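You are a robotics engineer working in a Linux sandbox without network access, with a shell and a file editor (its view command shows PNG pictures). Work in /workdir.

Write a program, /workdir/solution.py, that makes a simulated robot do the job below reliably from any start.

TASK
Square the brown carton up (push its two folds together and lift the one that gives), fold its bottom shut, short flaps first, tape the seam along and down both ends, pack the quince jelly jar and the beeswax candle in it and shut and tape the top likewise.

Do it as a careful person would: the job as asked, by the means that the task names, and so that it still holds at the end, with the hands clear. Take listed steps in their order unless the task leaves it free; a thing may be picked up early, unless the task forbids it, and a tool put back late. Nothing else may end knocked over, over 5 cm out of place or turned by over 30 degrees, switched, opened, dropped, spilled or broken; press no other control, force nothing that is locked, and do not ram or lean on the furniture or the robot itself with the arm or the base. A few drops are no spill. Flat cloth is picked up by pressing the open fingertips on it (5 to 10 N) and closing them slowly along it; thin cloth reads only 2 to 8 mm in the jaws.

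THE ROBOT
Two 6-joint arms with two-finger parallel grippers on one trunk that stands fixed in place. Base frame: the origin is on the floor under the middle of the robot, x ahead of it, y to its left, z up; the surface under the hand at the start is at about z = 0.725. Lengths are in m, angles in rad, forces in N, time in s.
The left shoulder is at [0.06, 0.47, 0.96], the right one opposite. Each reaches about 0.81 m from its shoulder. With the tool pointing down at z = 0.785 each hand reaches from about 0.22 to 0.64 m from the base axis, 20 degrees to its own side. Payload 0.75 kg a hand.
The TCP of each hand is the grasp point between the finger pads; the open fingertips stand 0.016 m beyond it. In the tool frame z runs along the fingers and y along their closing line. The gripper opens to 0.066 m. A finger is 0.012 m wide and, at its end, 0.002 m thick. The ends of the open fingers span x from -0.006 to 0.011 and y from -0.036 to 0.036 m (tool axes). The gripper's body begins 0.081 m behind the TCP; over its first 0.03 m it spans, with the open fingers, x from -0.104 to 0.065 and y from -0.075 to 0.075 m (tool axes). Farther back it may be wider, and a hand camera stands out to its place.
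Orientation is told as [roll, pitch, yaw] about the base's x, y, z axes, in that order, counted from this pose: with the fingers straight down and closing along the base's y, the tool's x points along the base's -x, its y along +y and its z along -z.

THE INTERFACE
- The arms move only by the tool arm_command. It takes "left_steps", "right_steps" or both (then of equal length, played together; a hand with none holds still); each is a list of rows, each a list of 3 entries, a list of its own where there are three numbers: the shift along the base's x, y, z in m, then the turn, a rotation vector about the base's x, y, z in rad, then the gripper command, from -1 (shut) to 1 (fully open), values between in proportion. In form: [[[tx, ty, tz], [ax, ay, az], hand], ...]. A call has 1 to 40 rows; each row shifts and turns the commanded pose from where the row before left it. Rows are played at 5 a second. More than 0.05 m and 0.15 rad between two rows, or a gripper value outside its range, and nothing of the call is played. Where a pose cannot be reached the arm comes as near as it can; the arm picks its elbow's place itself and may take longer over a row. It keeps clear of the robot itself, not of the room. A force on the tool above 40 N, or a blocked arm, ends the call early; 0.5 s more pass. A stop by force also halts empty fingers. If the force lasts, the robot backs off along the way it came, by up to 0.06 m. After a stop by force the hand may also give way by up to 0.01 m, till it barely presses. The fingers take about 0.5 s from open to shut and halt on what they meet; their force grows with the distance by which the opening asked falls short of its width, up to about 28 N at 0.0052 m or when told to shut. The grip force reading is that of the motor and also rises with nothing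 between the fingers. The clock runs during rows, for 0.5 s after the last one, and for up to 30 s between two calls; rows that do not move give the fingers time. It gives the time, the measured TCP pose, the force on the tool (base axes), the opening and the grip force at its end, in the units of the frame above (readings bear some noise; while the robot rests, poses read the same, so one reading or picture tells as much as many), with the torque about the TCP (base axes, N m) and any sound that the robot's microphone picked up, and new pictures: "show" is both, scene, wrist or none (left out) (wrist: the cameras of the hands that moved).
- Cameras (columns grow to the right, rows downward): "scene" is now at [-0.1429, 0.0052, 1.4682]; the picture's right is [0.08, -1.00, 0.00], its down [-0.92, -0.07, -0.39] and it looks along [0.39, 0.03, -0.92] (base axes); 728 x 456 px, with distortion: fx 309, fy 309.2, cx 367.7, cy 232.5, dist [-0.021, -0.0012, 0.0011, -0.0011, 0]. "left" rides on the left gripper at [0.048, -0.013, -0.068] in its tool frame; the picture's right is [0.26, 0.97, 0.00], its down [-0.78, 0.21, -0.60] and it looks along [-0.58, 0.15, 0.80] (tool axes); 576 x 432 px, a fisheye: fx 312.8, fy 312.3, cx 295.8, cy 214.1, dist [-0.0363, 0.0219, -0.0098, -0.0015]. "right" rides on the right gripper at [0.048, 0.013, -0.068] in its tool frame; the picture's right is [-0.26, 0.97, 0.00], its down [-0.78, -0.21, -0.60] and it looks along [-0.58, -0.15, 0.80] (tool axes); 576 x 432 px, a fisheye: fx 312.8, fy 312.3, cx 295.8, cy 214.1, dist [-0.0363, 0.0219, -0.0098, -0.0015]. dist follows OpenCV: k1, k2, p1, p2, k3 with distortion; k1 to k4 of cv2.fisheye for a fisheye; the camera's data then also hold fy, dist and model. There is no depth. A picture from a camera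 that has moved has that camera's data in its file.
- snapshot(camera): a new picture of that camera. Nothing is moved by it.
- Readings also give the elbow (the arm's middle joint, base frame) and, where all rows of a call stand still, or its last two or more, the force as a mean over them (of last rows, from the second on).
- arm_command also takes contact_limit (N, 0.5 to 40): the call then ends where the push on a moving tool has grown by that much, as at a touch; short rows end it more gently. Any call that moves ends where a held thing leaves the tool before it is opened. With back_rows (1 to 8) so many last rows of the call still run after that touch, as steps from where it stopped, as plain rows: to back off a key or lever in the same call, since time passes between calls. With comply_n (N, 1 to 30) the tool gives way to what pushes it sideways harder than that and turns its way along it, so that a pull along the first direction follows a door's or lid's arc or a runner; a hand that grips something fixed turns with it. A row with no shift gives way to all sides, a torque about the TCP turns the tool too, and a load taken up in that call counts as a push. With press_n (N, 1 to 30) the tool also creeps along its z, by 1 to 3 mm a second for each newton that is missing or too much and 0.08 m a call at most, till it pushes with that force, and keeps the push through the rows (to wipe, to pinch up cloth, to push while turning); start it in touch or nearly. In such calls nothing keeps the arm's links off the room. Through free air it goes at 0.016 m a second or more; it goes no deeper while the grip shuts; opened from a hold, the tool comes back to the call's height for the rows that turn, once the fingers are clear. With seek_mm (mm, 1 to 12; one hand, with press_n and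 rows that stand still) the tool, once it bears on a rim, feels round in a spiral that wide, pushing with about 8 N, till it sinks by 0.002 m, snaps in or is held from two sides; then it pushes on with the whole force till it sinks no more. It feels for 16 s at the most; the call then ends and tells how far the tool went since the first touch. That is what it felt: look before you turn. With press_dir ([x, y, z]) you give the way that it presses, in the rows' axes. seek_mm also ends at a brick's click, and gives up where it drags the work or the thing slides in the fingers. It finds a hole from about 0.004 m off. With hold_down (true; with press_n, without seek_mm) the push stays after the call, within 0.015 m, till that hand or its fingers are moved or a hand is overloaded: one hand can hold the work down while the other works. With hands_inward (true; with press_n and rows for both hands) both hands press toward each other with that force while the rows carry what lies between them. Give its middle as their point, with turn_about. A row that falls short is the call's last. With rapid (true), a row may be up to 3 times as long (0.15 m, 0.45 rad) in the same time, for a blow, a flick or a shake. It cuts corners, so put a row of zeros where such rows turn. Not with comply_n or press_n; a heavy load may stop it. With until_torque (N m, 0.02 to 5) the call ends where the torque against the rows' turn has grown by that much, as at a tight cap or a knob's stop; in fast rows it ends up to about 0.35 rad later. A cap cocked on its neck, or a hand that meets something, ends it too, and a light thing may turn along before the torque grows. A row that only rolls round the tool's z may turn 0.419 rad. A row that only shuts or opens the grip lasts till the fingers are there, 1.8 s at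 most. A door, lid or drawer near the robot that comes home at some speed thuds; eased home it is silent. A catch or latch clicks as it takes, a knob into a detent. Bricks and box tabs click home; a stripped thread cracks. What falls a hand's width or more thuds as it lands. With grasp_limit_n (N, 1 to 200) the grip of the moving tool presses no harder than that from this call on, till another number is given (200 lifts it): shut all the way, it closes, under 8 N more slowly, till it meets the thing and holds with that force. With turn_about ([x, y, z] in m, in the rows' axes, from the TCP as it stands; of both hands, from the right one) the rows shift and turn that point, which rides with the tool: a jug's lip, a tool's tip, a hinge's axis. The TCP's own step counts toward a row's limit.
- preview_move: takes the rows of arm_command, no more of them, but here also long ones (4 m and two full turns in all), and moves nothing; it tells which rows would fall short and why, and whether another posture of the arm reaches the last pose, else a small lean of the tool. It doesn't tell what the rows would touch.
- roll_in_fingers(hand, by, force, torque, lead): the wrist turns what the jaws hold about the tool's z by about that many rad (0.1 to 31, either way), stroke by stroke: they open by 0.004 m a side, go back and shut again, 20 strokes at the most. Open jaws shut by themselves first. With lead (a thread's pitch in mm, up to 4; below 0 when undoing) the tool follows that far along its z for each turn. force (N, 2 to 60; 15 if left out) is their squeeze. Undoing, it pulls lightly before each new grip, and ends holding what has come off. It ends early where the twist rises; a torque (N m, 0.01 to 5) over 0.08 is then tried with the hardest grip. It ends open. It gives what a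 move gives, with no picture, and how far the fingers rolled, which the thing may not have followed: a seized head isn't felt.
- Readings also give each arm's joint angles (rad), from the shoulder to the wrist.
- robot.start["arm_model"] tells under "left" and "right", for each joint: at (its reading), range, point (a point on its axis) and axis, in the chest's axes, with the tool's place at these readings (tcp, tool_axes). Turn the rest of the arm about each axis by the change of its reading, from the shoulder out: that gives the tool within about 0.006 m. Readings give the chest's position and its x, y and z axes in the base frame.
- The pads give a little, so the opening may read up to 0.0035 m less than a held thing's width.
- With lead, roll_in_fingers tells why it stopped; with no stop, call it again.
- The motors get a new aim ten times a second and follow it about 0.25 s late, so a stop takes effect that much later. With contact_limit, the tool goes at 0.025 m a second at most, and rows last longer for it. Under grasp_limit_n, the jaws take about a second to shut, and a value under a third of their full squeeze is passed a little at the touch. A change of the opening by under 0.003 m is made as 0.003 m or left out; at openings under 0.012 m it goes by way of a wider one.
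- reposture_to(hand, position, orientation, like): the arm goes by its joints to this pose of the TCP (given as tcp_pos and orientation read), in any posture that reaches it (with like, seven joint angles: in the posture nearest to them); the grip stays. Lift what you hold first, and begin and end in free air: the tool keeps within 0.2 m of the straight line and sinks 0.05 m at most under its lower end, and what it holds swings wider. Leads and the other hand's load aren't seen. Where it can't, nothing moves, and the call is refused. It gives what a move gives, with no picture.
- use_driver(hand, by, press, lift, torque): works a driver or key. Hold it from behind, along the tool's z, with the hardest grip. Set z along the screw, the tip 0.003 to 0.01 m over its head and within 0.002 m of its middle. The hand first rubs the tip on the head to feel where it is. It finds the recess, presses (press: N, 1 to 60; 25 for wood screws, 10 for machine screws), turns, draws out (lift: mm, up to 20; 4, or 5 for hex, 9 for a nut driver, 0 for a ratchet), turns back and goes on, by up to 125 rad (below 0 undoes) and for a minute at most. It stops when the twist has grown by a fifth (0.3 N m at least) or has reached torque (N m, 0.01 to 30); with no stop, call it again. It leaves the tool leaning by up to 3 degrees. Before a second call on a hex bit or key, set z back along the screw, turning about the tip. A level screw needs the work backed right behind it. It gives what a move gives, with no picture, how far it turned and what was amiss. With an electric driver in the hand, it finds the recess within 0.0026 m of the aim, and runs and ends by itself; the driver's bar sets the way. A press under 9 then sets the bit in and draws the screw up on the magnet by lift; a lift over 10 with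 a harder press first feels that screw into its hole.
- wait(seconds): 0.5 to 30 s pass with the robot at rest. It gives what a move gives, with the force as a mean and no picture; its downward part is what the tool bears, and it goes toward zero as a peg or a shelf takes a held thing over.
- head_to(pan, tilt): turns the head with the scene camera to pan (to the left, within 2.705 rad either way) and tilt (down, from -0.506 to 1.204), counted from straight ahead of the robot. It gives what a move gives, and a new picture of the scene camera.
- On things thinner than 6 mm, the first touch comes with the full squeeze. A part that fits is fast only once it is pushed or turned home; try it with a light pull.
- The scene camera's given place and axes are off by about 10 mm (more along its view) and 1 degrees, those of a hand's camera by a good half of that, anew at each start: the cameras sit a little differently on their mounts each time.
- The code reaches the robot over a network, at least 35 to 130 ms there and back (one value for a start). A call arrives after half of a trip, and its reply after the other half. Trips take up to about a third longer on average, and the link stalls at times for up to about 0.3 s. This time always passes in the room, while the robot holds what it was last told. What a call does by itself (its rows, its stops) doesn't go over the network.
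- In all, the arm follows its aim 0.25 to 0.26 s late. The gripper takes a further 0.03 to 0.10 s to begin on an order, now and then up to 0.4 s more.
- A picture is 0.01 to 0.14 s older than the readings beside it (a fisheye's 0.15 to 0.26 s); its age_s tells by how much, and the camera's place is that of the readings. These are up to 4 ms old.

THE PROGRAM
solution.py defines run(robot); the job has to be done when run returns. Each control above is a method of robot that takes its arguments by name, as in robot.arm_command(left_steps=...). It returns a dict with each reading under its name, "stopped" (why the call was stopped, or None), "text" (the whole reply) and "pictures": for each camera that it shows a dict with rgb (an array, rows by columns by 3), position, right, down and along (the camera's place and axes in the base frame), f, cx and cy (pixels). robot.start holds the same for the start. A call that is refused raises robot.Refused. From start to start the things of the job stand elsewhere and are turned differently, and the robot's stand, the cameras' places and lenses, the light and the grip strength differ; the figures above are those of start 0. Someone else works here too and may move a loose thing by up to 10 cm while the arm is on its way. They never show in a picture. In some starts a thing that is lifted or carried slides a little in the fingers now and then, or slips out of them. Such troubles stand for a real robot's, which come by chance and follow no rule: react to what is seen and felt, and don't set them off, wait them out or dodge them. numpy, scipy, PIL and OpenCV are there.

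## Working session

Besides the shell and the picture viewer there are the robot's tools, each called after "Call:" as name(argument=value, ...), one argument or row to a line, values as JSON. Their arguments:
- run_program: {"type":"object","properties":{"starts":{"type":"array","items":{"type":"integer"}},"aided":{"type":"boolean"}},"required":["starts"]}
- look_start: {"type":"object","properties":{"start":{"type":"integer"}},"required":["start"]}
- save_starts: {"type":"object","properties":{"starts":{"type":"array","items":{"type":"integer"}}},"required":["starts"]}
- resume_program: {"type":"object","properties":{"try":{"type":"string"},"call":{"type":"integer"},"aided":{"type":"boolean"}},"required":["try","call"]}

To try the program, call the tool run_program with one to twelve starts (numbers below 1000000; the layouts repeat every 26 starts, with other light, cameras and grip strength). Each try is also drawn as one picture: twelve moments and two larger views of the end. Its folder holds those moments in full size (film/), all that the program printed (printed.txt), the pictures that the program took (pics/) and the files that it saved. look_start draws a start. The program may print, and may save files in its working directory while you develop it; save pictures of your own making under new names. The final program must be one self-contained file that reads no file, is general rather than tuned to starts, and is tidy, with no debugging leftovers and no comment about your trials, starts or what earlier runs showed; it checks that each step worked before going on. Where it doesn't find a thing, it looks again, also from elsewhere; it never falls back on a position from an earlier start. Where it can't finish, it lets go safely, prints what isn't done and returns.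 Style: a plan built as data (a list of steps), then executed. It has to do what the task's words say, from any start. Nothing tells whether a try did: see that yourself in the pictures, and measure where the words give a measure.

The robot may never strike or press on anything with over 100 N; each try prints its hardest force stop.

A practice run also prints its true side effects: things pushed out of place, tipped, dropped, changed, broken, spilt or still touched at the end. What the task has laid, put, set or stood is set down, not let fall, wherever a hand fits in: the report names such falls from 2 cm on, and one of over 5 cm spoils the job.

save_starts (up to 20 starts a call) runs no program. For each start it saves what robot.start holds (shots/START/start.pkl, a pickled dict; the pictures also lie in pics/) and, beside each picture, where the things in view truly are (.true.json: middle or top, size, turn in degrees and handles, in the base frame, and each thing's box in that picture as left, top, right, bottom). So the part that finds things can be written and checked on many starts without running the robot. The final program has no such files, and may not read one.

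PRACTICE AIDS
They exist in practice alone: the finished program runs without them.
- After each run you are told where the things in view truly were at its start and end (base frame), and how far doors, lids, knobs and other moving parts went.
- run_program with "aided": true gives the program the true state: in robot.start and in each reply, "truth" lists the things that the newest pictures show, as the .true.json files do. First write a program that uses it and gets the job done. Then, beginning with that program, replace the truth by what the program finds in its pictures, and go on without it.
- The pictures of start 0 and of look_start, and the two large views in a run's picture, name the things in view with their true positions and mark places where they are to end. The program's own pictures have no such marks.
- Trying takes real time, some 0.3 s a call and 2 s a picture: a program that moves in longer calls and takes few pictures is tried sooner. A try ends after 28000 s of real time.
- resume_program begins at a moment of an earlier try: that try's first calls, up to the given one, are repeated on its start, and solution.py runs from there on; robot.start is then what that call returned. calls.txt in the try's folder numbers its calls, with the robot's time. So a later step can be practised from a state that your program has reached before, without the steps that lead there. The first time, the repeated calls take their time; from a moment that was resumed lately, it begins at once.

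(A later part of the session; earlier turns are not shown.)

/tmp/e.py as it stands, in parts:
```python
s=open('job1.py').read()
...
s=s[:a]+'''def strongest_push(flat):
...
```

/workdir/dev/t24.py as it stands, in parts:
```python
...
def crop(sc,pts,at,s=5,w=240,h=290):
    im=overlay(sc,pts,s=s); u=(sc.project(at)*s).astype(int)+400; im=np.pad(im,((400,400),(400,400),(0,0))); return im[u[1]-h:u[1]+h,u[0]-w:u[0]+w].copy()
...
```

Call:
run_program(
  starts=[51,52,53,54,55,56,57,58,59,60],
)

```text
start 51: the program ran to its end; ended at 1051 s after 626 calls; force stops 0; side effects: none; picture: runs/111_start51/film.png
truly, at the start (base frame, m): quince jelly jar middle [0.441, 0.299, 0.763], turned -85.0 degrees; brown carton inside top [0.373, 0.022, 0.793], turned -123.0 degrees; beeswax candle middle [0.352, 0.292, 0.76], turned 5.0 degrees; brown carton back wall middle [0.34, -0.111, 0.735], turned to 178.0 degrees (shut 90.0, open 0.0); brown carton back bottom flap middle [0.269, -0.066, 0.735], turned to 0.0 degrees (shut 90.0, open 0.0); brown carton back top flap middle [0.41, -0.157, 0.735], turned to 0.0 degrees (shut 90.0, open 0.0); brown carton front bottom flap middle [0.34, 0.043, 0.727], turned to 0.0 degrees (shut 90.0, open 0.0); brown carton left wall middle [0.43, 0.027, 0.733], turned to 2.0 degrees (shut 90.0, open 0.0); brown carton left bottom flap middle [0.363, 0.071, 0.733], turned to 0.0 degrees (shut 90.0, open 0.0); brown carton front top flap middle [0.481, -0.048, 0.727], turned to 0.0 degrees (shut 90.0, open 0.0); brown carton left top flap middle [0.497, -0.017, 0.733], turned to 0.0 degrees (shut 90.0, open 0.0); gift tray middle [0.396, 0.296, 0.732], turned -85.0 degrees; green tape gun middle [0.358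, -0.374, 0.754], turned 17.0 degrees; carton leaflet middle [0.716, 0.019, 0.858], turned -94.0 degrees
truly, at the end (base frame, m): brown carton middle [0.463, 0.01, 0.777], turned -37.0 degrees; quince jelly jar middle [0.446, -0.021, 0.761], turned -31.0 degrees; beeswax candle middle [0.41, -0.067, 0.759], turned 59.0 degrees; green tape gun middle [0.357, -0.373, 0.754], turned 17.0 degrees; gift tray middle [0.397, 0.296, 0.732], turned -85.0 degrees; brown carton back wall middle [0.387, -0.101, 0.777], turned to 93.0 degrees (shut 90.0, open 0.0); brown carton back top flap middle [0.407, -0.074, 0.828], turned to 90.6 degrees (shut 90.0, open 0.0); brown carton right top flap middle [0.479, -0.089, 0.817], turned to 103.1 degrees (shut 90.0, open 0.0); brown carton right wall middle [0.506, -0.107, 0.777], turned to 87.0 degrees (shut 90.0, open 0.0); brown carton right bottom flap middle [0.479, -0.089, 0.737], turned to 100.9 degrees (shut 90.0, open 0.0); brown carton back bottom flap middle [0.407, -0.074, 0.727], turned to 90.2 degrees (shut 90.0, open 0.0); brown carton front top flap middle [0.443, -0.017, 0.828], turned to 90.8 degrees (shut 90.0, open 0.0); brown carton left top flap middle [0.371, -0.002, 0.816], turned to 103.3 degrees (shut 90.0, open 0.0)
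truly, parts that move: brown carton back wall turns from 90 (shut) to 0 (open) degrees: 178 at the start, 56.5 to 178 on the way, 93 at the end; brown carton back bottom flap turns from 90 (shut) to 0 (open) degrees: 0 at the start, -1.4 to 90.9 on the way, 90.2 at the end; brown carton back top flap turns from 90 (shut) to 0 (open) degrees: 0 at the start, -1.1 to 90.8 on the way, 90.6 at the end; brown carton front bottom flap turns from 90 (shut) to 0 (open) degrees: 0 at the start, -1.3 to 90.9 on the way, 90 at the end; brown carton left wall turns from 90 (shut) to 0 (open) degrees: 2 at the start, 2 to 123.5 on the way, 87 at the end; brown carton left bottom flap turns from 90 (shut) to 0 (open) degrees: 0 at the start, -2.3 to 172 on the way, 100.4 at the end; brown carton front top flap turns from 90 (shut) to 0 (open) degrees: 0 at the start, -9.1 to 90.8 on the way, 90.8 at the end; brown carton left top flap turns from 90 (shut) to 0 (open) degrees: 0 at the start, -2.7 to 172 on the way, 103.3 at the end
Setback (pack the quince jelly jar): stopped in row 5 (left hand): the held thing left the tool; the commanded pose is now the measured one
Done.

start 52: the program ran to its end; ended at 985 s after 590 calls; force stops 0; side effects: none; picture: runs/111_start52/film.png
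truly, at the start (base frame, m): brown carton middle [0.354, 0.005, 0.727], turned -75.0 degrees; quince jelly jar middle [0.427, 0.326, 0.763], turned -84.0 degrees; brown carton inside top [0.311, -0.007, 0.793], turned -75.0 degrees; beeswax candle middle [0.337, 0.317, 0.76], turned 6.0 degrees; brown carton left wall middle [0.345, 0.039, 0.733], turned to 2.0 degrees (shut 90.0, open 0.0); brown carton left bottom flap middle [0.268, 0.018, 0.733], turned to 0.0 degrees (shut 90.0, open 0.0); brown carton left top flap middle [0.423, 0.059, 0.733], turned to 0.0 degrees (shut 90.0, open 0.0); gift tray middle [0.382, 0.321, 0.732], turned -84.0 degrees; brown carton front bottom flap middle [0.273, -0.017, 0.727], turned to 0.0 degrees (shut 90.0, open 0.0); brown carton front top flap middle [0.435, 0.026, 0.727], turned to 0.0 degrees (shut 90.0, open 0.0); brown carton back wall middle [0.387, -0.121, 0.735], turned to 178.0 degrees (shut 90.0, open 0.0); brown carton back bottom flap middle [0.306, -0.142, 0.735], turned to 0.0 degrees (shut 90.0, open 0.0); brown carton back top flap middle [0.468, -0.1, 0.735], turned to 0.0 degrees (shut 90.0, open 0.0); green tape gun middle [0.383, -0.346, 0.754], turned 7.0 degrees; carton leaflet middle [0.747, -0.074, 0.858], turned -106.0 degrees
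truly, at the end (base frame, m): brown carton middle [0.459, 0.007, 0.777], turned -37.0 degrees; quince jelly jar middle [0.439, -0.018, 0.762], turned -33.0 degrees; beeswax candle middle [0.407, -0.062, 0.759], turned 61.0 degrees; green tape gun middle [0.384, -0.35, 0.754], turned 2.0 degrees; gift tray middle [0.382, 0.322, 0.732], turned -85.0 degrees; brown carton back wall middle [0.383, -0.103, 0.777], turned to 93.0 degrees (shut 90.0, open 0.0); brown carton back top flap middle [0.403, -0.077, 0.828], turned to 90.6 degrees (shut 90.0, open 0.0); brown carton right top flap middle [0.475, -0.092, 0.817], turned to 103.3 degrees (shut 90.0, open 0.0); brown carton right wall middle [0.502, -0.11, 0.777], turned to 87.0 degrees (shut 90.0, open 0.0); brown carton right bottom flap middle [0.475, -0.091, 0.737], turned to 100.6 degrees (shut 90.0, open 0.0); brown carton back bottom flap middle [0.403, -0.077, 0.727], turned to 90.2 degrees (shut 90.0, open 0.0); brown carton front top flap middle [0.439, -0.019, 0.828], turned to 90.8 degrees (shut 90.0, open 0.0); brown carton left top flap middle [0.367, -0.004, 0.816], turned to 103.9 degrees (shut 90.0, open 0.0)
truly, parts that move: brown carton left wall turns from 90 (shut) to 0 (open) degrees: 2 at the start, 2 to 124.4 on the way, 87 at the end; brown carton left bottom flap turns from 90 (shut) to 0 (open) degrees: 0 at the start, -0.5 to 172 on the way, 100.7 at the end; brown carton left top flap turns from 90 (shut) to 0 (open) degrees: 0 at the start, -4 to 172 on the way, 103.9 at the end; brown carton front bottom flap turns from 90 (shut) to 0 (open) degrees: 0 at the start, -1.5 to 91.1 on the way, 90.1 at the end; brown carton front top flap turns from 90 (shut) to 0 (open) degrees: 0 at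 the start, -9 to 90.9 on the way, 90.8 at the end; brown carton back wall turns from 90 (shut) to 0 (open) degrees: 178 at the start, 55.6 to 178 on the way, 93 at the end; brown carton back bottom flap turns from 90 (shut) to 0 (open) degrees: 0 at the start, -0.7 to 91 on the way, 90.2 at the end; brown carton back top flap turns from 90 (shut) to 0 (open) degrees: 0 at the start, -1.1 to 90.8 on the way, 90.6 at the end
Done.

start 53: the program ran to its end; ended at 980 s after 599 calls; force stops 0; side effects: none; picture: runs/111_start53/film.png
truly, at the start (base frame, m): brown carton middle [0.388, 0.061, 0.727], turned -83.0 degrees; quince jelly jar middle [0.427, 0.333, 0.763], turned -81.0 degrees; brown carton inside top [0.344, 0.055, 0.793], turned -83.0 degrees; beeswax candle middle [0.338, 0.319, 0.76], turned 9.0 degrees; brown carton back bottom flap middle [0.322, -0.079, 0.735], turned to 0.0 degrees (shut 90.0, open 0.0); brown carton front bottom flap middle [0.305, 0.05, 0.727], turned to 0.0 degrees (shut 90.0, open 0.0); brown carton left bottom flap middle [0.304, 0.085, 0.733], turned to 0.0 degrees (shut 90.0, open 0.0); brown carton back wall middle [0.405, -0.068, 0.735], turned to 178.0 degrees (shut 90.0, open 0.0); brown carton left wall middle [0.384, 0.096, 0.733], turned to 2.0 degrees (shut 90.0, open 0.0); gift tray middle [0.383, 0.326, 0.732], turned -81.0 degrees; brown carton back top flap middle [0.488, -0.057, 0.735], turned to 0.0 degrees (shut 90.0, open 0.0); brown carton front top flap middle [0.471, 0.072, 0.727], turned to 0.0 degrees (shut 90.0, open 0.0); brown carton left top flap middle [0.463, 0.106, 0.733], turned to 0.0 degrees (shut 90.0, open 0.0); green tape gun middle [0.35, -0.374,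 0.754], turned 2.0 degrees
truly, at the end (base frame, m): brown carton middle [0.462, 0.0, 0.777], turned -39.0 degrees; quince jelly jar middle [0.441, -0.017, 0.762], turned -30.0 degrees; brown carton inside top [0.42, -0.052, 0.733], turned -39.0 degrees; beeswax candle middle [0.402, -0.067, 0.759], turned 60.0 degrees; green tape gun middle [0.344, -0.378, 0.754], turned 1.0 degrees; gift tray middle [0.383, 0.327, 0.732], turned -81.0 degrees; brown carton back wall middle [0.383, -0.108, 0.777], turned to 93.0 degrees (shut 90.0, open 0.0); brown carton back top flap middle [0.404, -0.082, 0.828], turned to 90.6 degrees (shut 90.0, open 0.0); brown carton right top flap middle [0.476, -0.099, 0.817], turned to 103.1 degrees (shut 90.0, open 0.0); brown carton right wall middle [0.502, -0.118, 0.777], turned to 87.0 degrees (shut 90.0, open 0.0); brown carton right bottom flap middle [0.476, -0.099, 0.736], turned to 100.1 degrees (shut 90.0, open 0.0); brown carton back bottom flap middle [0.404, -0.082, 0.727], turned to 90.2 degrees (shut 90.0, open 0.0); brown carton front top flap middle [0.441, -0.026, 0.828], turned to 90.8 degrees (shut 90.0, open 0.0); brown carton left top flap middle [0.37, -0.009, 0.817], turned to 103.2 degrees (shut 90.0, open 0.0)
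truly, parts that move: brown carton back bottom flap turns from 90 (shut) to 0 (open) degrees: 0 at the start, -1.5 to 90.8 on the way, 90.2 at the end; brown carton front bottom flap turns from 90 (shut) to 0 (open) degrees: 0 at the start, -1.5 to 90.9 on the way, 90.1 at the end; brown carton left bottom flap turns from 90 (shut) to 0 (open) degrees: 0 at the start, -4.2 to 172 on the way, 100.8 at the end; brown carton back wall turns from 90 (shut) to 0 (open) degrees: 178 at the start, 55.7 to 178 on the way, 93 at the end; brown carton left wall turns from 90 (shut) to 0 (open) degrees: 2 at the start, 2 to 124.3 on the way, 87 at the end; brown carton back top flap turns from 90 (shut) to 0 (open) degrees: 0 at the start, -2.4 to 90.8 on the way, 90.6 at the end; brown carton front top flap turns from 90 (shut) to 0 (open) degrees: 0 at the start, -4.5 to 90.8 on the way, 90.8 at the end; brown carton left top flap turns from 90 (shut) to 0 (open) degrees: 0 at the start, -5.8 to 172 on the way, 103.2 at the end
Done.

start 54: the program ran to its end; ended at 991 s after 601 calls; force stops 0; side effects: none; picture: runs/111_start54/film.png
truly, at the start (base frame, m): brown carton middle [0.407, 0.024, 0.727], turned -120.0 degrees; quince jelly jar middle [0.427, 0.318, 0.763], turned -79.0 degrees; brown carton inside top [0.368, 0.046, 0.793], turned -120.0 degrees; beeswax candle middle [0.339, 0.301, 0.76], turned 11.0 degrees; brown carton back wall middle [0.343, -0.089, 0.735], turned to 178.0 degrees (shut 90.0, open 0.0); brown carton back bottom flap middle [0.27, -0.047, 0.735], turned to 0.0 degrees (shut 90.0, open 0.0); brown carton back top flap middle [0.416, -0.13, 0.735], turned to 0.0 degrees (shut 90.0, open 0.0); gift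 tray middle [0.383, 0.31, 0.732], turned -79.0 degrees; brown carton front bottom flap middle [0.334, 0.066, 0.727], turned to 0.0 degrees (shut 90.0, open 0.0); brown carton left wall middle [0.425, 0.055, 0.733], turned to 2.0 degrees (shut 90.0, open 0.0); brown carton left bottom flap middle [0.355, 0.094, 0.733], turned to 0.0 degrees (shut 90.0, open 0.0); brown carton front top flap middle [0.48, -0.017, 0.727], turned to 0.0 degrees (shut 90.0, open 0.0); brown carton left top flap middle [0.494, 0.015, 0.733], turned to 0.0 degrees (shut 90.0, open 0.0); green tape gun middle [0.349, -0.37, 0.754], turned -12.0 degrees
truly, at the end (base frame, m): brown carton middle [0.462, 0.013, 0.777], turned -36.0 degrees; quince jelly jar middle [0.445, -0.012, 0.761], turned -25.0 degrees; brown carton inside top [0.423, -0.04, 0.733], turned -36.0 degrees; beeswax candle middle [0.408, -0.063, 0.759], turned 63.0 degrees; green tape gun middle [0.35, -0.369, 0.754], turned -12.0 degrees; gift tray middle [0.383, 0.31, 0.732], turned -79.0 degrees; brown carton back wall middle [0.388, -0.098, 0.777], turned to 93.0 degrees (shut 90.0, open 0.0); brown carton back top flap middle [0.408, -0.071, 0.828], turned to 90.5 degrees (shut 90.0, open 0.0); brown carton right top flap middle [0.48, -0.085, 0.817], turned to 102.7 degrees (shut 90.0, open 0.0); brown carton right wall middle [0.507, -0.103, 0.777], turned to 87.0 degrees (shut 90.0, open 0.0); brown carton right bottom flap middle [0.48, -0.085, 0.736], turned to 100.1 degrees (shut 90.0, open 0.0); brown carton back bottom flap middle [0.408, -0.071, 0.727], turned to 90.2 degrees (shut 90.0, open 0.0); brown carton front top flap middle [0.443, -0.013, 0.828], turned to 90.7 degrees (shut 90.0, open 0.0)
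truly, parts that move: brown carton back wall turns from 90 (shut) to 0 (open) degrees: 178 at the start, 56.1 to 178 on the way, 93 at the end; brown carton back bottom flap turns from 90 (shut) to 0 (open) degrees: 0 at the start, 0 to 90.8 on the way, 90.2 at the end; brown carton back top flap turns from 90 (shut) to 0 (open) degrees: 0 at the start, -2.9 to 90.8 on the way, 90.5 at the end; brown carton front bottom flap turns from 90 (shut) to 0 (open) degrees: 0 at the start, 0 to 90.8 on the way, 90 at the end; brown carton left wall turns from 90 (shut) to 0 (open) degrees: 2 at the start, 2 to 123.9 on the way, 87 at the end; brown carton left bottom flap turns from 90 (shut) to 0 (open) degrees: 0 at the start, -2.3 to 172 on the way, 100.1 at the end; brown carton front top flap turns from 90 (shut) to 0 (open) degrees: 0 at the start, -7.8 to 90.7 on the way, 90.7 at the end; brown carton left top flap turns from 90 (shut) to 0 (open) degrees: 0 at the start, -3.8 to 172 on the way, 102.6 at the end
Done.

start 55: the program ran to its end; ended at 1372 s after 800 calls; force stops 0; side effects: none; picture: runs/111_start55/film.png
truly, at the start (base frame, m): brown carton middle [0.403, 0.061, 0.727], turned -72.0 degrees; quince jelly jar middle [0.428, 0.298, 0.763], turned -104.0 degrees; brown carton inside top [0.361, 0.047, 0.793], turned -72.0 degrees; beeswax candle middle [0.341, 0.319, 0.76], turned -14.0 degrees; gift tray middle [0.384, 0.308, 0.732], turned -104.0 degrees; brown carton back bottom flap middle [0.364, -0.089, 0.735], turned to 0.0 degrees (shut 90.0, open 0.0); brown carton front bottom flap middle [0.323, 0.035, 0.727], turned to 0.0 degrees (shut 90.0, open 0.0); brown carton left bottom flap middle [0.316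, 0.069, 0.733], turned to 0.0 degrees (shut 90.0, open 0.0); brown carton back wall middle [0.444, -0.062, 0.735], turned to 178.0 degrees (shut 90.0, open 0.0); brown carton left wall middle [0.392, 0.095, 0.733], turned to 2.0 degrees (shut 90.0, open 0.0); brown carton back top flap middle [0.523, -0.036, 0.735], turned to 0.0 degrees (shut 90.0, open 0.0); brown carton left top flap middle [0.468, 0.12, 0.733], turned to 0.0 degrees (shut 90.0, open 0.0); brown carton front top flap middle [0.482, 0.088, 0.727], turned to 0.0 degrees (shut 90.0, open 0.0); green tape gun middle [0.347, -0.38, 0.754], turned -11.0 degrees
truly, at the end (base frame, m): brown carton middle [0.458, 0.002, 0.777], turned -35.0 degrees; quince jelly jar middle [0.446, -0.026, 0.762], turned -48.0 degrees; beeswax candle middle [0.413, -0.073, 0.759], turned 43.0 degrees; green tape gun middle [0.342, -0.381, 0.754], turned -11.0 degrees; gift tray middle [0.384, 0.308, 0.732], turned -104.0 degrees; brown carton back wall middle [0.387, -0.112, 0.777], turned to 92.8 degrees (shut 90.0, open 0.0); brown carton back top flap middle [0.406, -0.085, 0.828], turned to 90.7 degrees (shut 90.0, open 0.0); brown carton right top flap middle [0.479, -0.096, 0.816], turned to 103.5 degrees (shut 90.0, open 0.0); brown carton right wall middle [0.506, -0.113, 0.777], turned to 87.2 degrees (shut 90.0, open 0.0); brown carton back bottom flap middle [0.406, -0.085, 0.727], turned to 90.3 degrees (shut 90.0, open 0.0); brown carton right bottom flap middle [0.478, -0.096, 0.737], turned to 100.8 degrees (shut 90.0, open 0.0); brown carton front top flap middle [0.439, -0.026, 0.828], turned to 90.9 degrees (shut 90.0, open 0.0); brown carton left top flap middle [0.365, -0.014, 0.814], turned to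 107.1 degrees (shut 90.0, open 0.0)
truly, parts that move: brown carton back bottom flap turns from 90 (shut) to 0 (open) degrees: 0 at the start, -1 to 91.2 on the way, 90.3 at the end; brown carton front bottom flap turns from 90 (shut) to 0 (open) degrees: 0 at the start, -1.3 to 91.2 on the way, 90.2 at the end; brown carton left bottom flap turns from 90 (shut) to 0 (open) degrees: 0 at the start, 0 to 172 on the way, 100.7 at the end; brown carton back wall turns from 90 (shut) to 0 (open) degrees: 178 at the start, 56.3 to 178 on the way, 92.8 at the end; brown carton left wall turns from 90 (shut) to 0 (open) degrees: 2 at the start, 2 to 123.7 on the way, 87.2 at the end; brown carton back top flap turns from 90 (shut) to 0 (open) degrees: 0 at the start, -1.5 to 90.8 on the way, 90.7 at the end; brown carton left top flap turns from 90 (shut) to 0 (open) degrees: 0 at the start, -0.1 to 172 on the way, 107.1 at the end; brown carton front top flap turns from 90 (shut) to 0 (open) degrees: 0 at the start, -10 to 91 on the way, 90.9 at the end
Setback (take the tape gun): stopped in row 7 (right hand): the held thing left the tool; the commanded pose is now the measured one
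Setback (tape the far end of the bottom): the tape would not stick
Done.

start 56: the program ran to its end; ended at 1233 s after 707 calls; force stops 1, the hardest at 40 N; side effects: none; picture: runs/111_start56/film.png
truly, at the start (base frame, m): brown carton middle [0.389, 0.033, 0.727], turned -124.0 degrees; quince jelly jar middle [0.434, 0.303, 0.763], turned -93.0 degrees; brown carton inside top [0.352, 0.058, 0.793], turned -124.0 degrees; beeswax candle middle [0.344, 0.308, 0.76], turned -3.0 degrees; gift tray middle [0.389, 0.306, 0.732], turned -93.0 degrees; brown carton back bottom flap middle [0.246, -0.027, 0.735], turned to 0.0 degrees (shut 90.0, open 0.0); brown carton back wall middle [0.315, -0.074, 0.735], turned to 178.0 degrees (shut 90.0, open 0.0); brown carton front bottom flap middle [0.32, 0.08, 0.727], turned to 0.0 degrees (shut 90.0, open 0.0); brown carton left bottom flap middle [0.343, 0.107, 0.733], turned to 0.0 degrees (shut 90.0, open 0.0); brown carton left wall middle [0.409, 0.062, 0.733], turned to 2.0 degrees (shut 90.0, open 0.0); brown carton back top flap middle [0.384, -0.122, 0.735], turned to 0.0 degrees (shut 90.0, open 0.0); brown carton front top flap middle [0.458, -0.015, 0.727], turned to 0.0 degrees (shut 90.0, open 0.0); brown carton left top flap middle [0.474, 0.017, 0.733], turned to 0.0 degrees (shut 90.0, open 0.0); green tape gun middle [0.381, -0.32, 0.754], turned 25.0 degrees
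truly, at the end (base frame, m): brown carton middle [0.467, 0.012, 0.777], turned -35.0 degrees; quince jelly jar middle [0.442, -0.023, 0.761], turned -38.0 degrees; beeswax candle middle [0.404, -0.075, 0.759], turned 52.0 degrees; green tape gun middle [0.38, -0.321, 0.754], turned 23.0 degrees; gift tray middle [0.389, 0.306, 0.732], turned -93.0 degrees; brown carton back wall middle [0.397, -0.102, 0.777], turned to 92.9 degrees (shut 90.0, open 0.0); brown carton back top flap middle [0.416, -0.074, 0.828], turned to 90.6 degrees (shut 90.0, open 0.0); brown carton right top flap middle [0.489, -0.085, 0.817], turned to 103.2 degrees (shut 90.0, open 0.0); brown carton right wall middle [0.516, -0.102, 0.777], turned to 87.1 degrees (shut 90.0, open 0.0); brown carton back bottom flap middle [0.416, -0.074, 0.727], turned to 90.2 degrees (shut 90.0, open 0.0); brown carton right bottom flap middle [0.488, -0.085, 0.737], turned to 100.6 degrees (shut 90.0, open 0.0); brown carton front top flap middle [0.448, -0.015, 0.828], turned to 90.8 degrees (shut 90.0, open 0.0); brown carton left top flap middle [0.376, -0.004, 0.816], turned to 103.6 degrees (shut 90.0, open 0.0)
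truly, parts that move: brown carton back bottom flap turns from 90 (shut) to 0 (open) degrees: 0 at the start, 0 to 90.8 on the way, 90.2 at the end; brown carton back wall turns from 90 (shut) to 0 (open) degrees: 178 at the start, 55.2 to 178 on the way, 92.9 at the end; brown carton front bottom flap turns from 90 (shut) to 0 (open) degrees: 0 at the start, 0 to 90.8 on the way, 90 at the end; brown carton left bottom flap turns from 90 (shut) to 0 (open) degrees: 0 at the start, 0 to 172 on the way, 100.6 at the end; brown carton left wall turns from 90 (shut) to 0 (open) degrees: 2 at the start, 2 to 124.8 on the way, 87.1 at the end; brown carton back top flap turns from 90 (shut) to 0 (open) degrees: 0 at the start, -6.2 to 90.8 on the way, 90.6 at the end; brown carton front top flap turns from 90 (shut) to 0 (open) degrees: 0 at the start, -8.1 to 90.8 on the way, 90.8 at the end; brown carton left top flap turns from 90 (shut) to 0 (open) degrees: 0 at the start, 0 to 172 on the way, 103.6 at the end
Setback (take the tape gun): stopped in row 11 (right hand): the held thing left the tool; the commanded pose is now the measured one
Setback (put the tape gun back): stopped in row 14 (right hand): the force on the tool passed its limit at 40 N (the readings are from after the stop); the commanded pose is now the measured one
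Done.

start 57: the program ran to its end; ended at 974 s after 574 calls; force stops 0; side effects: none; picture: runs/111_start57/film.png
truly, at the start (base frame, m): brown carton middle [0.341, 0.059, 0.727], turned -75.0 degrees; quince jelly jar middle [0.444, 0.301, 0.763], turned -76.0 degrees; brown carton inside top [0.298, 0.047, 0.793], turned -75.0 degrees; beeswax candle middle [0.356, 0.28, 0.76], turned 14.0 degrees; gift tray middle [0.4, 0.29, 0.732], turned -76.0 degrees; brown carton back bottom flap middle [0.294, -0.088, 0.735], turned to 0.0 degrees (shut 90.0, open 0.0); brown carton back wall middle [0.375, -0.066, 0.735], turned to 178.0 degrees (shut 90.0, open 0.0); brown carton front bottom flap middle [0.26, 0.037, 0.727], turned to 0.0 degrees (shut 90.0, open 0.0); brown carton left bottom flap middle [0.255, 0.072, 0.733], turned to 0.0 degrees (shut 90.0, open 0.0); brown carton left wall middle [0.332, 0.093, 0.733], turned to 2.0 degrees (shut 90.0, open 0.0); brown carton back top flap middle [0.456, -0.045, 0.735], turned to 0.0 degrees (shut 90.0, open 0.0); brown carton front top flap middle [0.422, 0.081, 0.727], turned to 0.0 degrees (shut 90.0, open 0.0); brown carton left top flap middle [0.409, 0.114, 0.733], turned to 0.0 degrees (shut 90.0, open 0.0)
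truly, at the end (base frame, m): brown carton middle [0.459, -0.008, 0.777], turned -38.0 degrees; quince jelly jar middle [0.438, -0.039, 0.761], turned -23.0 degrees; beeswax candle middle [0.405, -0.083, 0.759], turned 66.0 degrees; green tape gun middle [0.36, -0.38, 0.754], turned -2.0 degrees; gift tray middle [0.4, 0.291, 0.732], turned -76.0 degrees; brown carton back wall middle [0.381, -0.117, 0.777], turned to 92.9 degrees (shut 90.0, open 0.0); brown carton back top flap middle [0.402, -0.091, 0.828], turned to 90.6 degrees (shut 90.0, open 0.0); brown carton right top flap middle [0.474, -0.107, 0.817], turned to 102.9 degrees (shut 90.0, open 0.0); brown carton right wall middle [0.5, -0.126, 0.777], turned to 87.1 degrees (shut 90.0, open 0.0); brown carton right bottom flap middle [0.474, -0.107, 0.737], turned to 100.2 degrees (shut 90.0, open 0.0); brown carton back bottom flap middle [0.402, -0.091, 0.727], turned to 90.2 degrees (shut 90.0, open 0.0); brown carton front top flap middle [0.439, -0.034, 0.828], turned to 90.9 degrees (shut 90.0, open 0.0); brown carton left top flap middle [0.366, -0.018, 0.814], turned to 108.0 degrees (shut 90.0, open 0.0)
truly, parts that move: brown carton back bottom flap turns from 90 (shut) to 0 (open) degrees: 0 at the start, -1.5 to 90.8 on the way, 90.2 at the end; brown carton back wall turns from 90 (shut) to 0 (open) degrees: 178 at the start, 57.7 to 178 on the way, 92.9 at the end; brown carton front bottom flap turns from 90 (shut) to 0 (open) degrees: 0 at the start, -1.5 to 90.8 on the way, 90 at the end; brown carton left bottom flap turns from 90 (shut) to 0 (open) degrees: 0 at the start, -1.3 to 172 on the way, 100.1 at the end; brown carton left wall turns from 90 (shut) to 0 (open) degrees: 2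 at the start, 2 to 122.3 on the way, 87.1 at the end; brown carton back top flap turns from 90 (shut) to 0 (open) degrees: 0 at the start, -1.4 to 90.8 on the way, 90.6 at the end; brown carton front top flap turns from 90 (shut) to 0 (open) degrees: 0 at the start, -7.8 to 91 on the way, 90.9 at the end; brown carton left top flap turns from 90 (shut) to 0 (open) degrees: 0 at the start, -1.9 to 172 on the way, 108 at the end
Done.

start 58: the program ran to its end; ended at 984 s after 582 calls; force stops 0; side effects: none; picture: runs/111_start58/film.png
truly, at the start (base frame, m): brown carton middle [0.403, 0.039, 0.727], turned -118.0 degrees; quince jelly jar middle [0.442, 0.322, 0.763], turned -76.0 degrees; brown carton inside top [0.363, 0.06, 0.793], turned -118.0 degrees; beeswax candle middle [0.354, 0.301, 0.76], turned 14.0 degrees; brown carton back bottom flap middle [0.268, -0.037, 0.735], turned to 0.0 degrees (shut 90.0, open 0.0); brown carton back wall middle [0.343, -0.076, 0.735], turned to 178.0 degrees (shut 90.0, open 0.0); brown carton front bottom flap middle [0.329, 0.078, 0.727], turned to 0.0 degrees (shut 90.0, open 0.0); brown carton left bottom flap middle [0.348, 0.108, 0.733], turned to 0.0 degrees (shut 90.0, open 0.0); brown carton left wall middle [0.419, 0.071, 0.733], turned to 2.0 degrees (shut 90.0, open 0.0); brown carton back top flap middle [0.417, -0.115, 0.735], turned to 0.0 degrees (shut 90.0, open 0.0); brown carton front top flap middle [0.477, 0.0, 0.727], turned to 0.0 degrees (shut 90.0, open 0.0); brown carton left top flap middle [0.49, 0.033, 0.733], turned to 0.0 degrees (shut 90.0, open 0.0); gift tray middle [0.398, 0.311, 0.732], turned -76.0 degrees; green tape gun middle [0.375, -0.339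, 0.754], turned 4.0 degrees
truly, at the end (base frame, m): brown carton middle [0.461, 0.002, 0.777], turned -39.0 degrees; quince jelly jar middle [0.442, -0.026, 0.762], turned -26.0 degrees; beeswax candle middle [0.406, -0.075, 0.759], turned 67.0 degrees; green tape gun middle [0.379, -0.345, 0.754], turned 2.0 degrees; gift tray middle [0.398, 0.311, 0.732], turned -76.0 degrees; brown carton back wall middle [0.382, -0.105, 0.777], turned to 93.0 degrees (shut 90.0, open 0.0); brown carton back top flap middle [0.403, -0.08, 0.828], turned to 90.6 degrees (shut 90.0, open 0.0); brown carton right top flap middle [0.475, -0.097, 0.817], turned to 103.2 degrees (shut 90.0, open 0.0); brown carton right wall middle [0.501, -0.116, 0.777], turned to 87.0 degrees (shut 90.0, open 0.0); brown carton right bottom flap middle [0.474, -0.096, 0.737], turned to 100.7 degrees (shut 90.0, open 0.0); brown carton back bottom flap middle [0.403, -0.08, 0.727], turned to 90.2 degrees (shut 90.0, open 0.0); brown carton front top flap middle [0.44, -0.023, 0.828], turned to 90.8 degrees (shut 90.0, open 0.0); brown carton left top flap middle [0.369, -0.006, 0.816], turned to 103.4 degrees (shut 90.0, open 0.0)
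truly, parts that move: brown carton back bottom flap turns from 90 (shut) to 0 (open) degrees: 0 at the start, -1.5 to 90.8 on the way, 90.2 at the end; brown carton back wall turns from 90 (shut) to 0 (open) degrees: 178 at the start, 57.5 to 178 on the way, 93 at the end; brown carton front bottom flap turns from 90 (shut) to 0 (open) degrees: 0 at the start, -1.5 to 90.8 on the way, 90 at the end; brown carton left bottom flap turns from 90 (shut) to 0 (open) degrees: 0 at the start, 0 to 172 on the way, 100.6 at the end; brown carton left wall turns from 90 (shut) to 0 (open) degrees: 2 at the start, 2 to 122.5 on the way, 87 at the end; brown carton back top flap turns from 90 (shut) to 0 (open) degrees: 0 at the start, -0.4 to 90.8 on the way, 90.6 at the end; brown carton front top flap turns from 90 (shut) to 0 (open) degrees: 0 at the start, -8.4 to 90.8 on the way, 90.8 at the end; brown carton left top flap turns from 90 (shut) to 0 (open) degrees: 0 at the start, 0 to 172 on the way, 103.4 at the end
Done.

start 59: the program ran to its end; ended at 960 s after 570 calls; force stops 0; side effects: none; picture: runs/111_start59/film.png
truly, at the start (base frame, m): brown carton middle [0.4, 0.05, 0.727], turned -94.0 degrees; quince jelly jar middle [0.427, 0.293, 0.763], turned -106.0 degrees; brown carton inside top [0.355, 0.053, 0.793], turned -94.0 degrees; beeswax candle middle [0.341, 0.319, 0.76], turned -16.0 degrees; brown carton back bottom flap middle [0.307, -0.074, 0.735], turned to 0.0 degrees (shut 90.0, open 0.0); gift tray middle [0.384, 0.306, 0.732], turned -106.0 degrees; brown carton front bottom flap middle [0.316, 0.056, 0.727], turned to 0.0 degrees (shut 90.0, open 0.0); brown carton back wall middle [0.391, -0.079,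 0.735], turned to 178.0 degrees (shut 90.0, open 0.0); brown carton left bottom flap middle [0.322, 0.091, 0.733], turned to 0.0 degrees (shut 90.0, open 0.0); brown carton left wall middle [0.402, 0.085, 0.733], turned to 2.0 degrees (shut 90.0, open 0.0); brown carton back top flap middle [0.475, -0.085, 0.735], turned to 0.0 degrees (shut 90.0, open 0.0); brown carton front top flap middle [0.483, 0.045, 0.727], turned to 0.0 degrees (shut 90.0, open 0.0); brown carton left top flap middle [0.482, 0.08, 0.733], turned to 0.0 degrees (shut 90.0, open 0.0)
truly, at the end (base frame, m): brown carton middle [0.466, 0.007, 0.777], turned -36.0 degrees; quince jelly jar middle [0.445, -0.023, 0.762], turned -52.0 degrees; beeswax candle middle [0.41, -0.069, 0.759], turned 38.0 degrees; green tape gun middle [0.343, -0.388, 0.754], turned -3.0 degrees; gift tray middle [0.384, 0.306, 0.732], turned -106.0 degrees; brown carton back wall middle [0.393, -0.105, 0.777], turned to 93.0 degrees (shut 90.0, open 0.0); brown carton back top flap middle [0.412, -0.078, 0.828], turned to 90.5 degrees (shut 90.0, open 0.0); brown carton right top flap middle [0.485, -0.091, 0.816], turned to 103.5 degrees (shut 90.0, open 0.0); brown carton right wall middle [0.512, -0.109, 0.777], turned to 87.0 degrees (shut 90.0, open 0.0); brown carton back bottom flap middle [0.412, -0.078, 0.727], turned to 90.4 degrees (shut 90.0, open 0.0); brown carton right bottom flap middle [0.484, -0.091, 0.737], turned to 100.6 degrees (shut 90.0, open 0.0); brown carton front top flap middle [0.446, -0.02, 0.828], turned to 90.7 degrees (shut 90.0, open 0.0); brown carton left top flap middle [0.374, -0.007, 0.817], turned to 103.2 degrees (shut 90.0, open 0.0)
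truly, parts that move: brown carton back bottom flap turns from 90 (shut) to 0 (open) degrees: 0 at the start, -1.3 to 91.1 on the way, 90.4 at the end; brown carton front bottom flap turns from 90 (shut) to 0 (open) degrees: 0 at the start, -1.5 to 91.2 on the way, 90.3 at the end; brown carton back wall turns from 90 (shut) to 0 (open) degrees: 178 at the start, 56.9 to 178 on the way, 93 at the end; brown carton left bottom flap turns from 90 (shut) to 0 (open) degrees: 0 at the start, 0 to 172 on the way, 100.8 at the end; brown carton left wall turns from 90 (shut) to 0 (open) degrees: 2 at the start, 2 to 123.1 on the way, 87 at the end; brown carton back top flap turns from 90 (shut) to 0 (open) degrees: 0 at the start, -1.6 to 90.8 on the way, 90.5 at the end; brown carton front top flap turns from 90 (shut) to 0 (open) degrees: 0 at the start, -7.5 to 90.8 on the way, 90.7 at the end; brown carton left top flap turns from 90 (shut) to 0 (open) degrees: 0 at the start, -0.1 to 172 on the way, 103.2 at the end
Done.

start 60: the program ran to its end; ended at 1010 s after 592 calls; force stops 0; side effects: none; picture: runs/111_start60/film.png
truly, at the start (base frame, m): brown carton middle [0.386, 0.057, 0.727], turned -76.0 degrees; quince jelly jar middle [0.441, 0.309, 0.763], turned -73.0 degrees; brown carton inside top [0.343, 0.047, 0.793], turned -76.0 degrees; beeswax candle middle [0.355, 0.283, 0.76], turned 17.0 degrees; brown carton back bottom flap middle [0.336, -0.089, 0.735], turned to 0.0 degrees (shut 90.0, open 0.0); brown carton back wall middle [0.417, -0.069, 0.735], turned to 178.0 degrees (shut 90.0, open 0.0); brown carton front bottom flap middle [0.305, 0.037, 0.727], turned to 0.0 degrees (shut 90.0, open 0.0); brown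 carton left bottom flap middle [0.3, 0.072, 0.733], turned to 0.0 degrees (shut 90.0, open 0.0); brown carton left wall middle [0.378, 0.091, 0.733], turned to 2.0 degrees (shut 90.0, open 0.0); brown carton back top flap middle [0.499, -0.049, 0.735], turned to 0.0 degrees (shut 90.0, open 0.0); brown carton front top flap middle [0.468, 0.077, 0.727], turned to 0.0 degrees (shut 90.0, open 0.0); brown carton left top flap middle [0.456, 0.11, 0.733], turned to 0.0 degrees (shut 90.0, open 0.0); gift tray middle [0.398, 0.296, 0.732], turned -73.0 degrees; green tape gun middle [0.349, -0.366, 0.754], turned -23.0 degrees; carton leaflet middle [0.732, -0.056, 0.858], turned -88.0 degrees
truly, at the end (base frame, m): brown carton middle [0.465, 0.002, 0.777], turned -40.0 degrees; quince jelly jar middle [0.444, -0.028, 0.761], turned -23.0 degrees; beeswax candle middle [0.412, -0.071, 0.759], turned 71.0 degrees; green tape gun middle [0.348, -0.37, 0.754], turned -24.0 degrees; gift tray middle [0.398, 0.296, 0.732], turned -73.0 degrees; brown carton back wall middle [0.385, -0.105, 0.777], turned to 93.0 degrees (shut 90.0, open 0.0); brown carton back top flap middle [0.406, -0.079, 0.828], turned to 90.6 degrees (shut 90.0, open 0.0); brown carton right top flap middle [0.478, -0.097, 0.817], turned to 103.2 degrees (shut 90.0, open 0.0); brown carton right wall middle [0.503, -0.116, 0.777], turned to 87.0 degrees (shut 90.0, open 0.0); brown carton right bottom flap middle [0.477, -0.097, 0.737], turned to 100.8 degrees (shut 90.0, open 0.0); brown carton back bottom flap middle [0.406, -0.079, 0.727], turned to 90.2 degrees (shut 90.0, open 0.0); brown carton front top flap middle [0.444, -0.024, 0.828], turned to 90.8 degrees (shut 90.0, open 0.0); brown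 carton left top flap middle [0.372, -0.006, 0.816], turned to 103.9 degrees (shut 90.0, open 0.0)
truly, parts that move: brown carton back bottom flap turns from 90 (shut) to 0 (open) degrees: 0 at the start, 0 to 90.8 on the way, 90.2 at the end; brown carton back wall turns from 90 (shut) to 0 (open) degrees: 178 at the start, 54.7 to 178 on the way, 93 at the end; brown carton front bottom flap turns from 90 (shut) to 0 (open) degrees: 0 at the start, 0 to 90.8 on the way, 90 at the end; brown carton left bottom flap turns from 90 (shut) to 0 (open) degrees: 0 at the start, -0.7 to 172 on the way, 100.4 at the end; brown carton left wall turns from 90 (shut) to 0 (open) degrees: 2 at the start, 2 to 125.3 on the way, 87 at the end; brown carton back top flap turns from 90 (shut) to 0 (open) degrees: 0 at the start, -0.6 to 90.9 on the way, 90.6 at the end; brown carton front top flap turns from 90 (shut) to 0 (open) degrees: 0 at the start, -9.1 to 90.8 on the way, 90.8 at the end; brown carton left top flap turns from 90 (shut) to 0 (open) degrees: 0 at the start, -4 to 172 on the way, 103.9 at the end
Done.
```

```bash
cd /workdir; cp solution.py final_111.py; rm -rf dev_bak17b; cp -r dev dev_bak18; ls runs/111_start55 runs/111_start55/film; ls runs/111_start55/pics | wc -l; head -5 runs/111_start55/calls.txt | cut -c1-250; grep -c . runs/111_start55/calls.txt; cat dev/mont.py
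```

```text
runs/111_start55:
calls.txt
film
film.png
pics
printed.txt
solution.py

runs/111_start55/film:
00_0s.png
01_375s.png
02_612s.png
03_797s.png
04_908s.png
05_1001s.png
06_1153s.png
07_1195s.png
08_1224s.png
09_1287s.png
10_1341s.png
11_1372s.png
238
1 0.8 s arm_command
2 4.7 s arm_command
3 6.2 s head_to
4 8.1 s head_to
5 9.6 s head_to
800
import sys
from PIL import Image, ImageDraw
def mont(files, cols=3, scale=1.0, out='/workdir/v/a.png', crop=None, rot=False):
    ims=[Image.open(f).convert('RGB') for f in files]
    if rot: ims=[i.rotate(180) if 'scene' not in f else i for i,f in zip(ims,files)]
    if crop: ims=[i.crop(crop) for i in ims]
    ims=[i.resize((int(i.width*scale),int(i.height*scale)),Image.LANCZOS) for i in ims]
    w=max(i.width for i in ims); h=max(i.height for i in ims)
    W=Image.new('RGB',(w*min(cols,len(ims)),h*((len(ims)+cols-1)//cols)))
    for k,(i,f) in enumerate(zip(ims,files)):
        ImageDraw.Draw(i).text((3,3),f.split('/')[-1],fill=(0,255,255))
        W.paste(i,((k%cols)*w,(k//cols)*h))
    W.save(out)
if __name__=='__main__':
    import argparse
    a=argparse.ArgumentParser(); a.add_argument('files',nargs='+'); a.add_argument('-c',type=int,default=3); a.add_argument('-s',type=float,default=1); a.add_argument('-o',default='/workdir/v/a.png'); a.add_argument('-k'); a.add_argument('-r',action='store_true')
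    a=a.parse_args(); mont(a.files,a.c,a.s,a.o,tuple(map(int,a.k.split(','))) if a.k else None,a.r)
```

View /workdir/runs/111_start55/film.png

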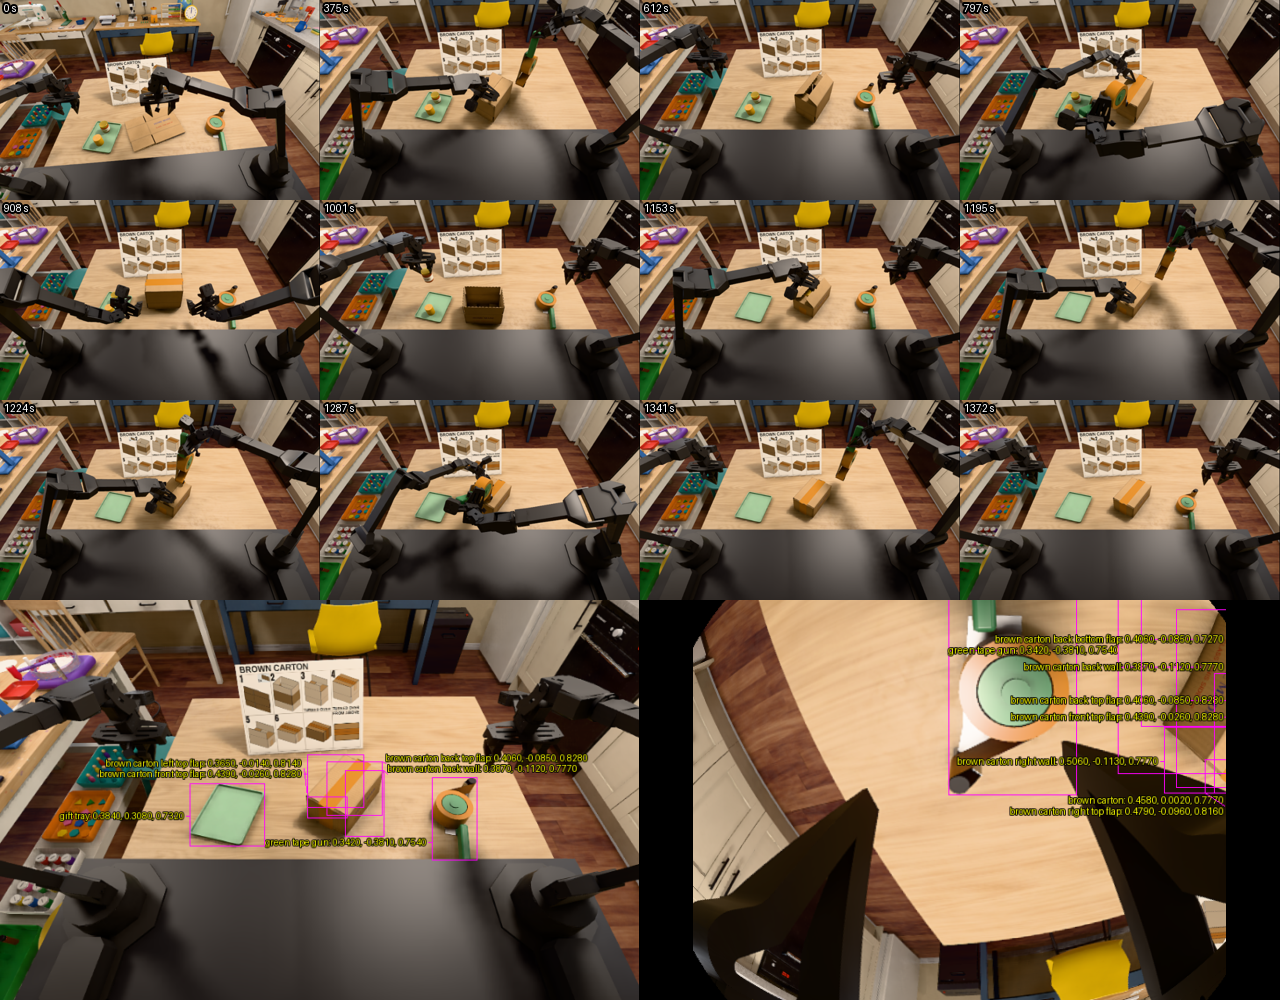

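```bash
cd /workdir/dev; ls ../runs/111_start52/pics | head -6; cat > t68.py <<'E'
"""python3 t68.py RUN : crops of the bottom's and the top's tape"""
import sys, glob, json, re
from PIL import Image, ImageDraw
import numpy as np
tiles=[]
for d in sorted(glob.glob('/workdir/runs/%s_start*' % sys.argv[1])):
    fs=sorted(glob.glob(d+'/pics/*.png'))
    left=[i for i,f in enumerate(fs) if 'left' in f and i>5][0]
    # the bottom's check: the last picture with the carton at the taping yaw before the first picture of the left hand
    def orange(f, box):
        a=np.asarray(Image.open(f).convert('RGB').crop(box),float); w=(a[...,0]-a[...,2])/(a.sum(-1)+40)
        return w
    pick=fs[left-7:left-2]
    tiles.append((d.split('_')[-1], [pick[0], pick[1], fs[-1]]))
S=3; box=(330,150,450,275); w,h=(box[2]-box[0])*S,(box[3]-box[1])*S
k=int(sys.argv[2])
W=Image.new('RGB',(w*5,h*2))
for i,(n,fs) in enumerate(tiles):
    im=Image.open(fs[k]).convert('RGB').crop(box).resize((w,h),Image.LANCZOS)
    im=Image.fromarray((255*(np.asarray(im)/255.)**.8).astype('uint8'))
    ImageDraw.Draw(im).text((3,3),n+' '+fs[k].split('/')[-1],fill=(0,0,255)); W.paste(im,(i%5*w,i//5*h))
W.save('/workdir/v/%s.png' % sys.argv[3])
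E
python3 t68.py 111 2 a; python3 t68.py 111 0 b
```

```text
000_left.json
000_left.png
000_right.json
000_right.png
000_scene.json
000_scene.png
```

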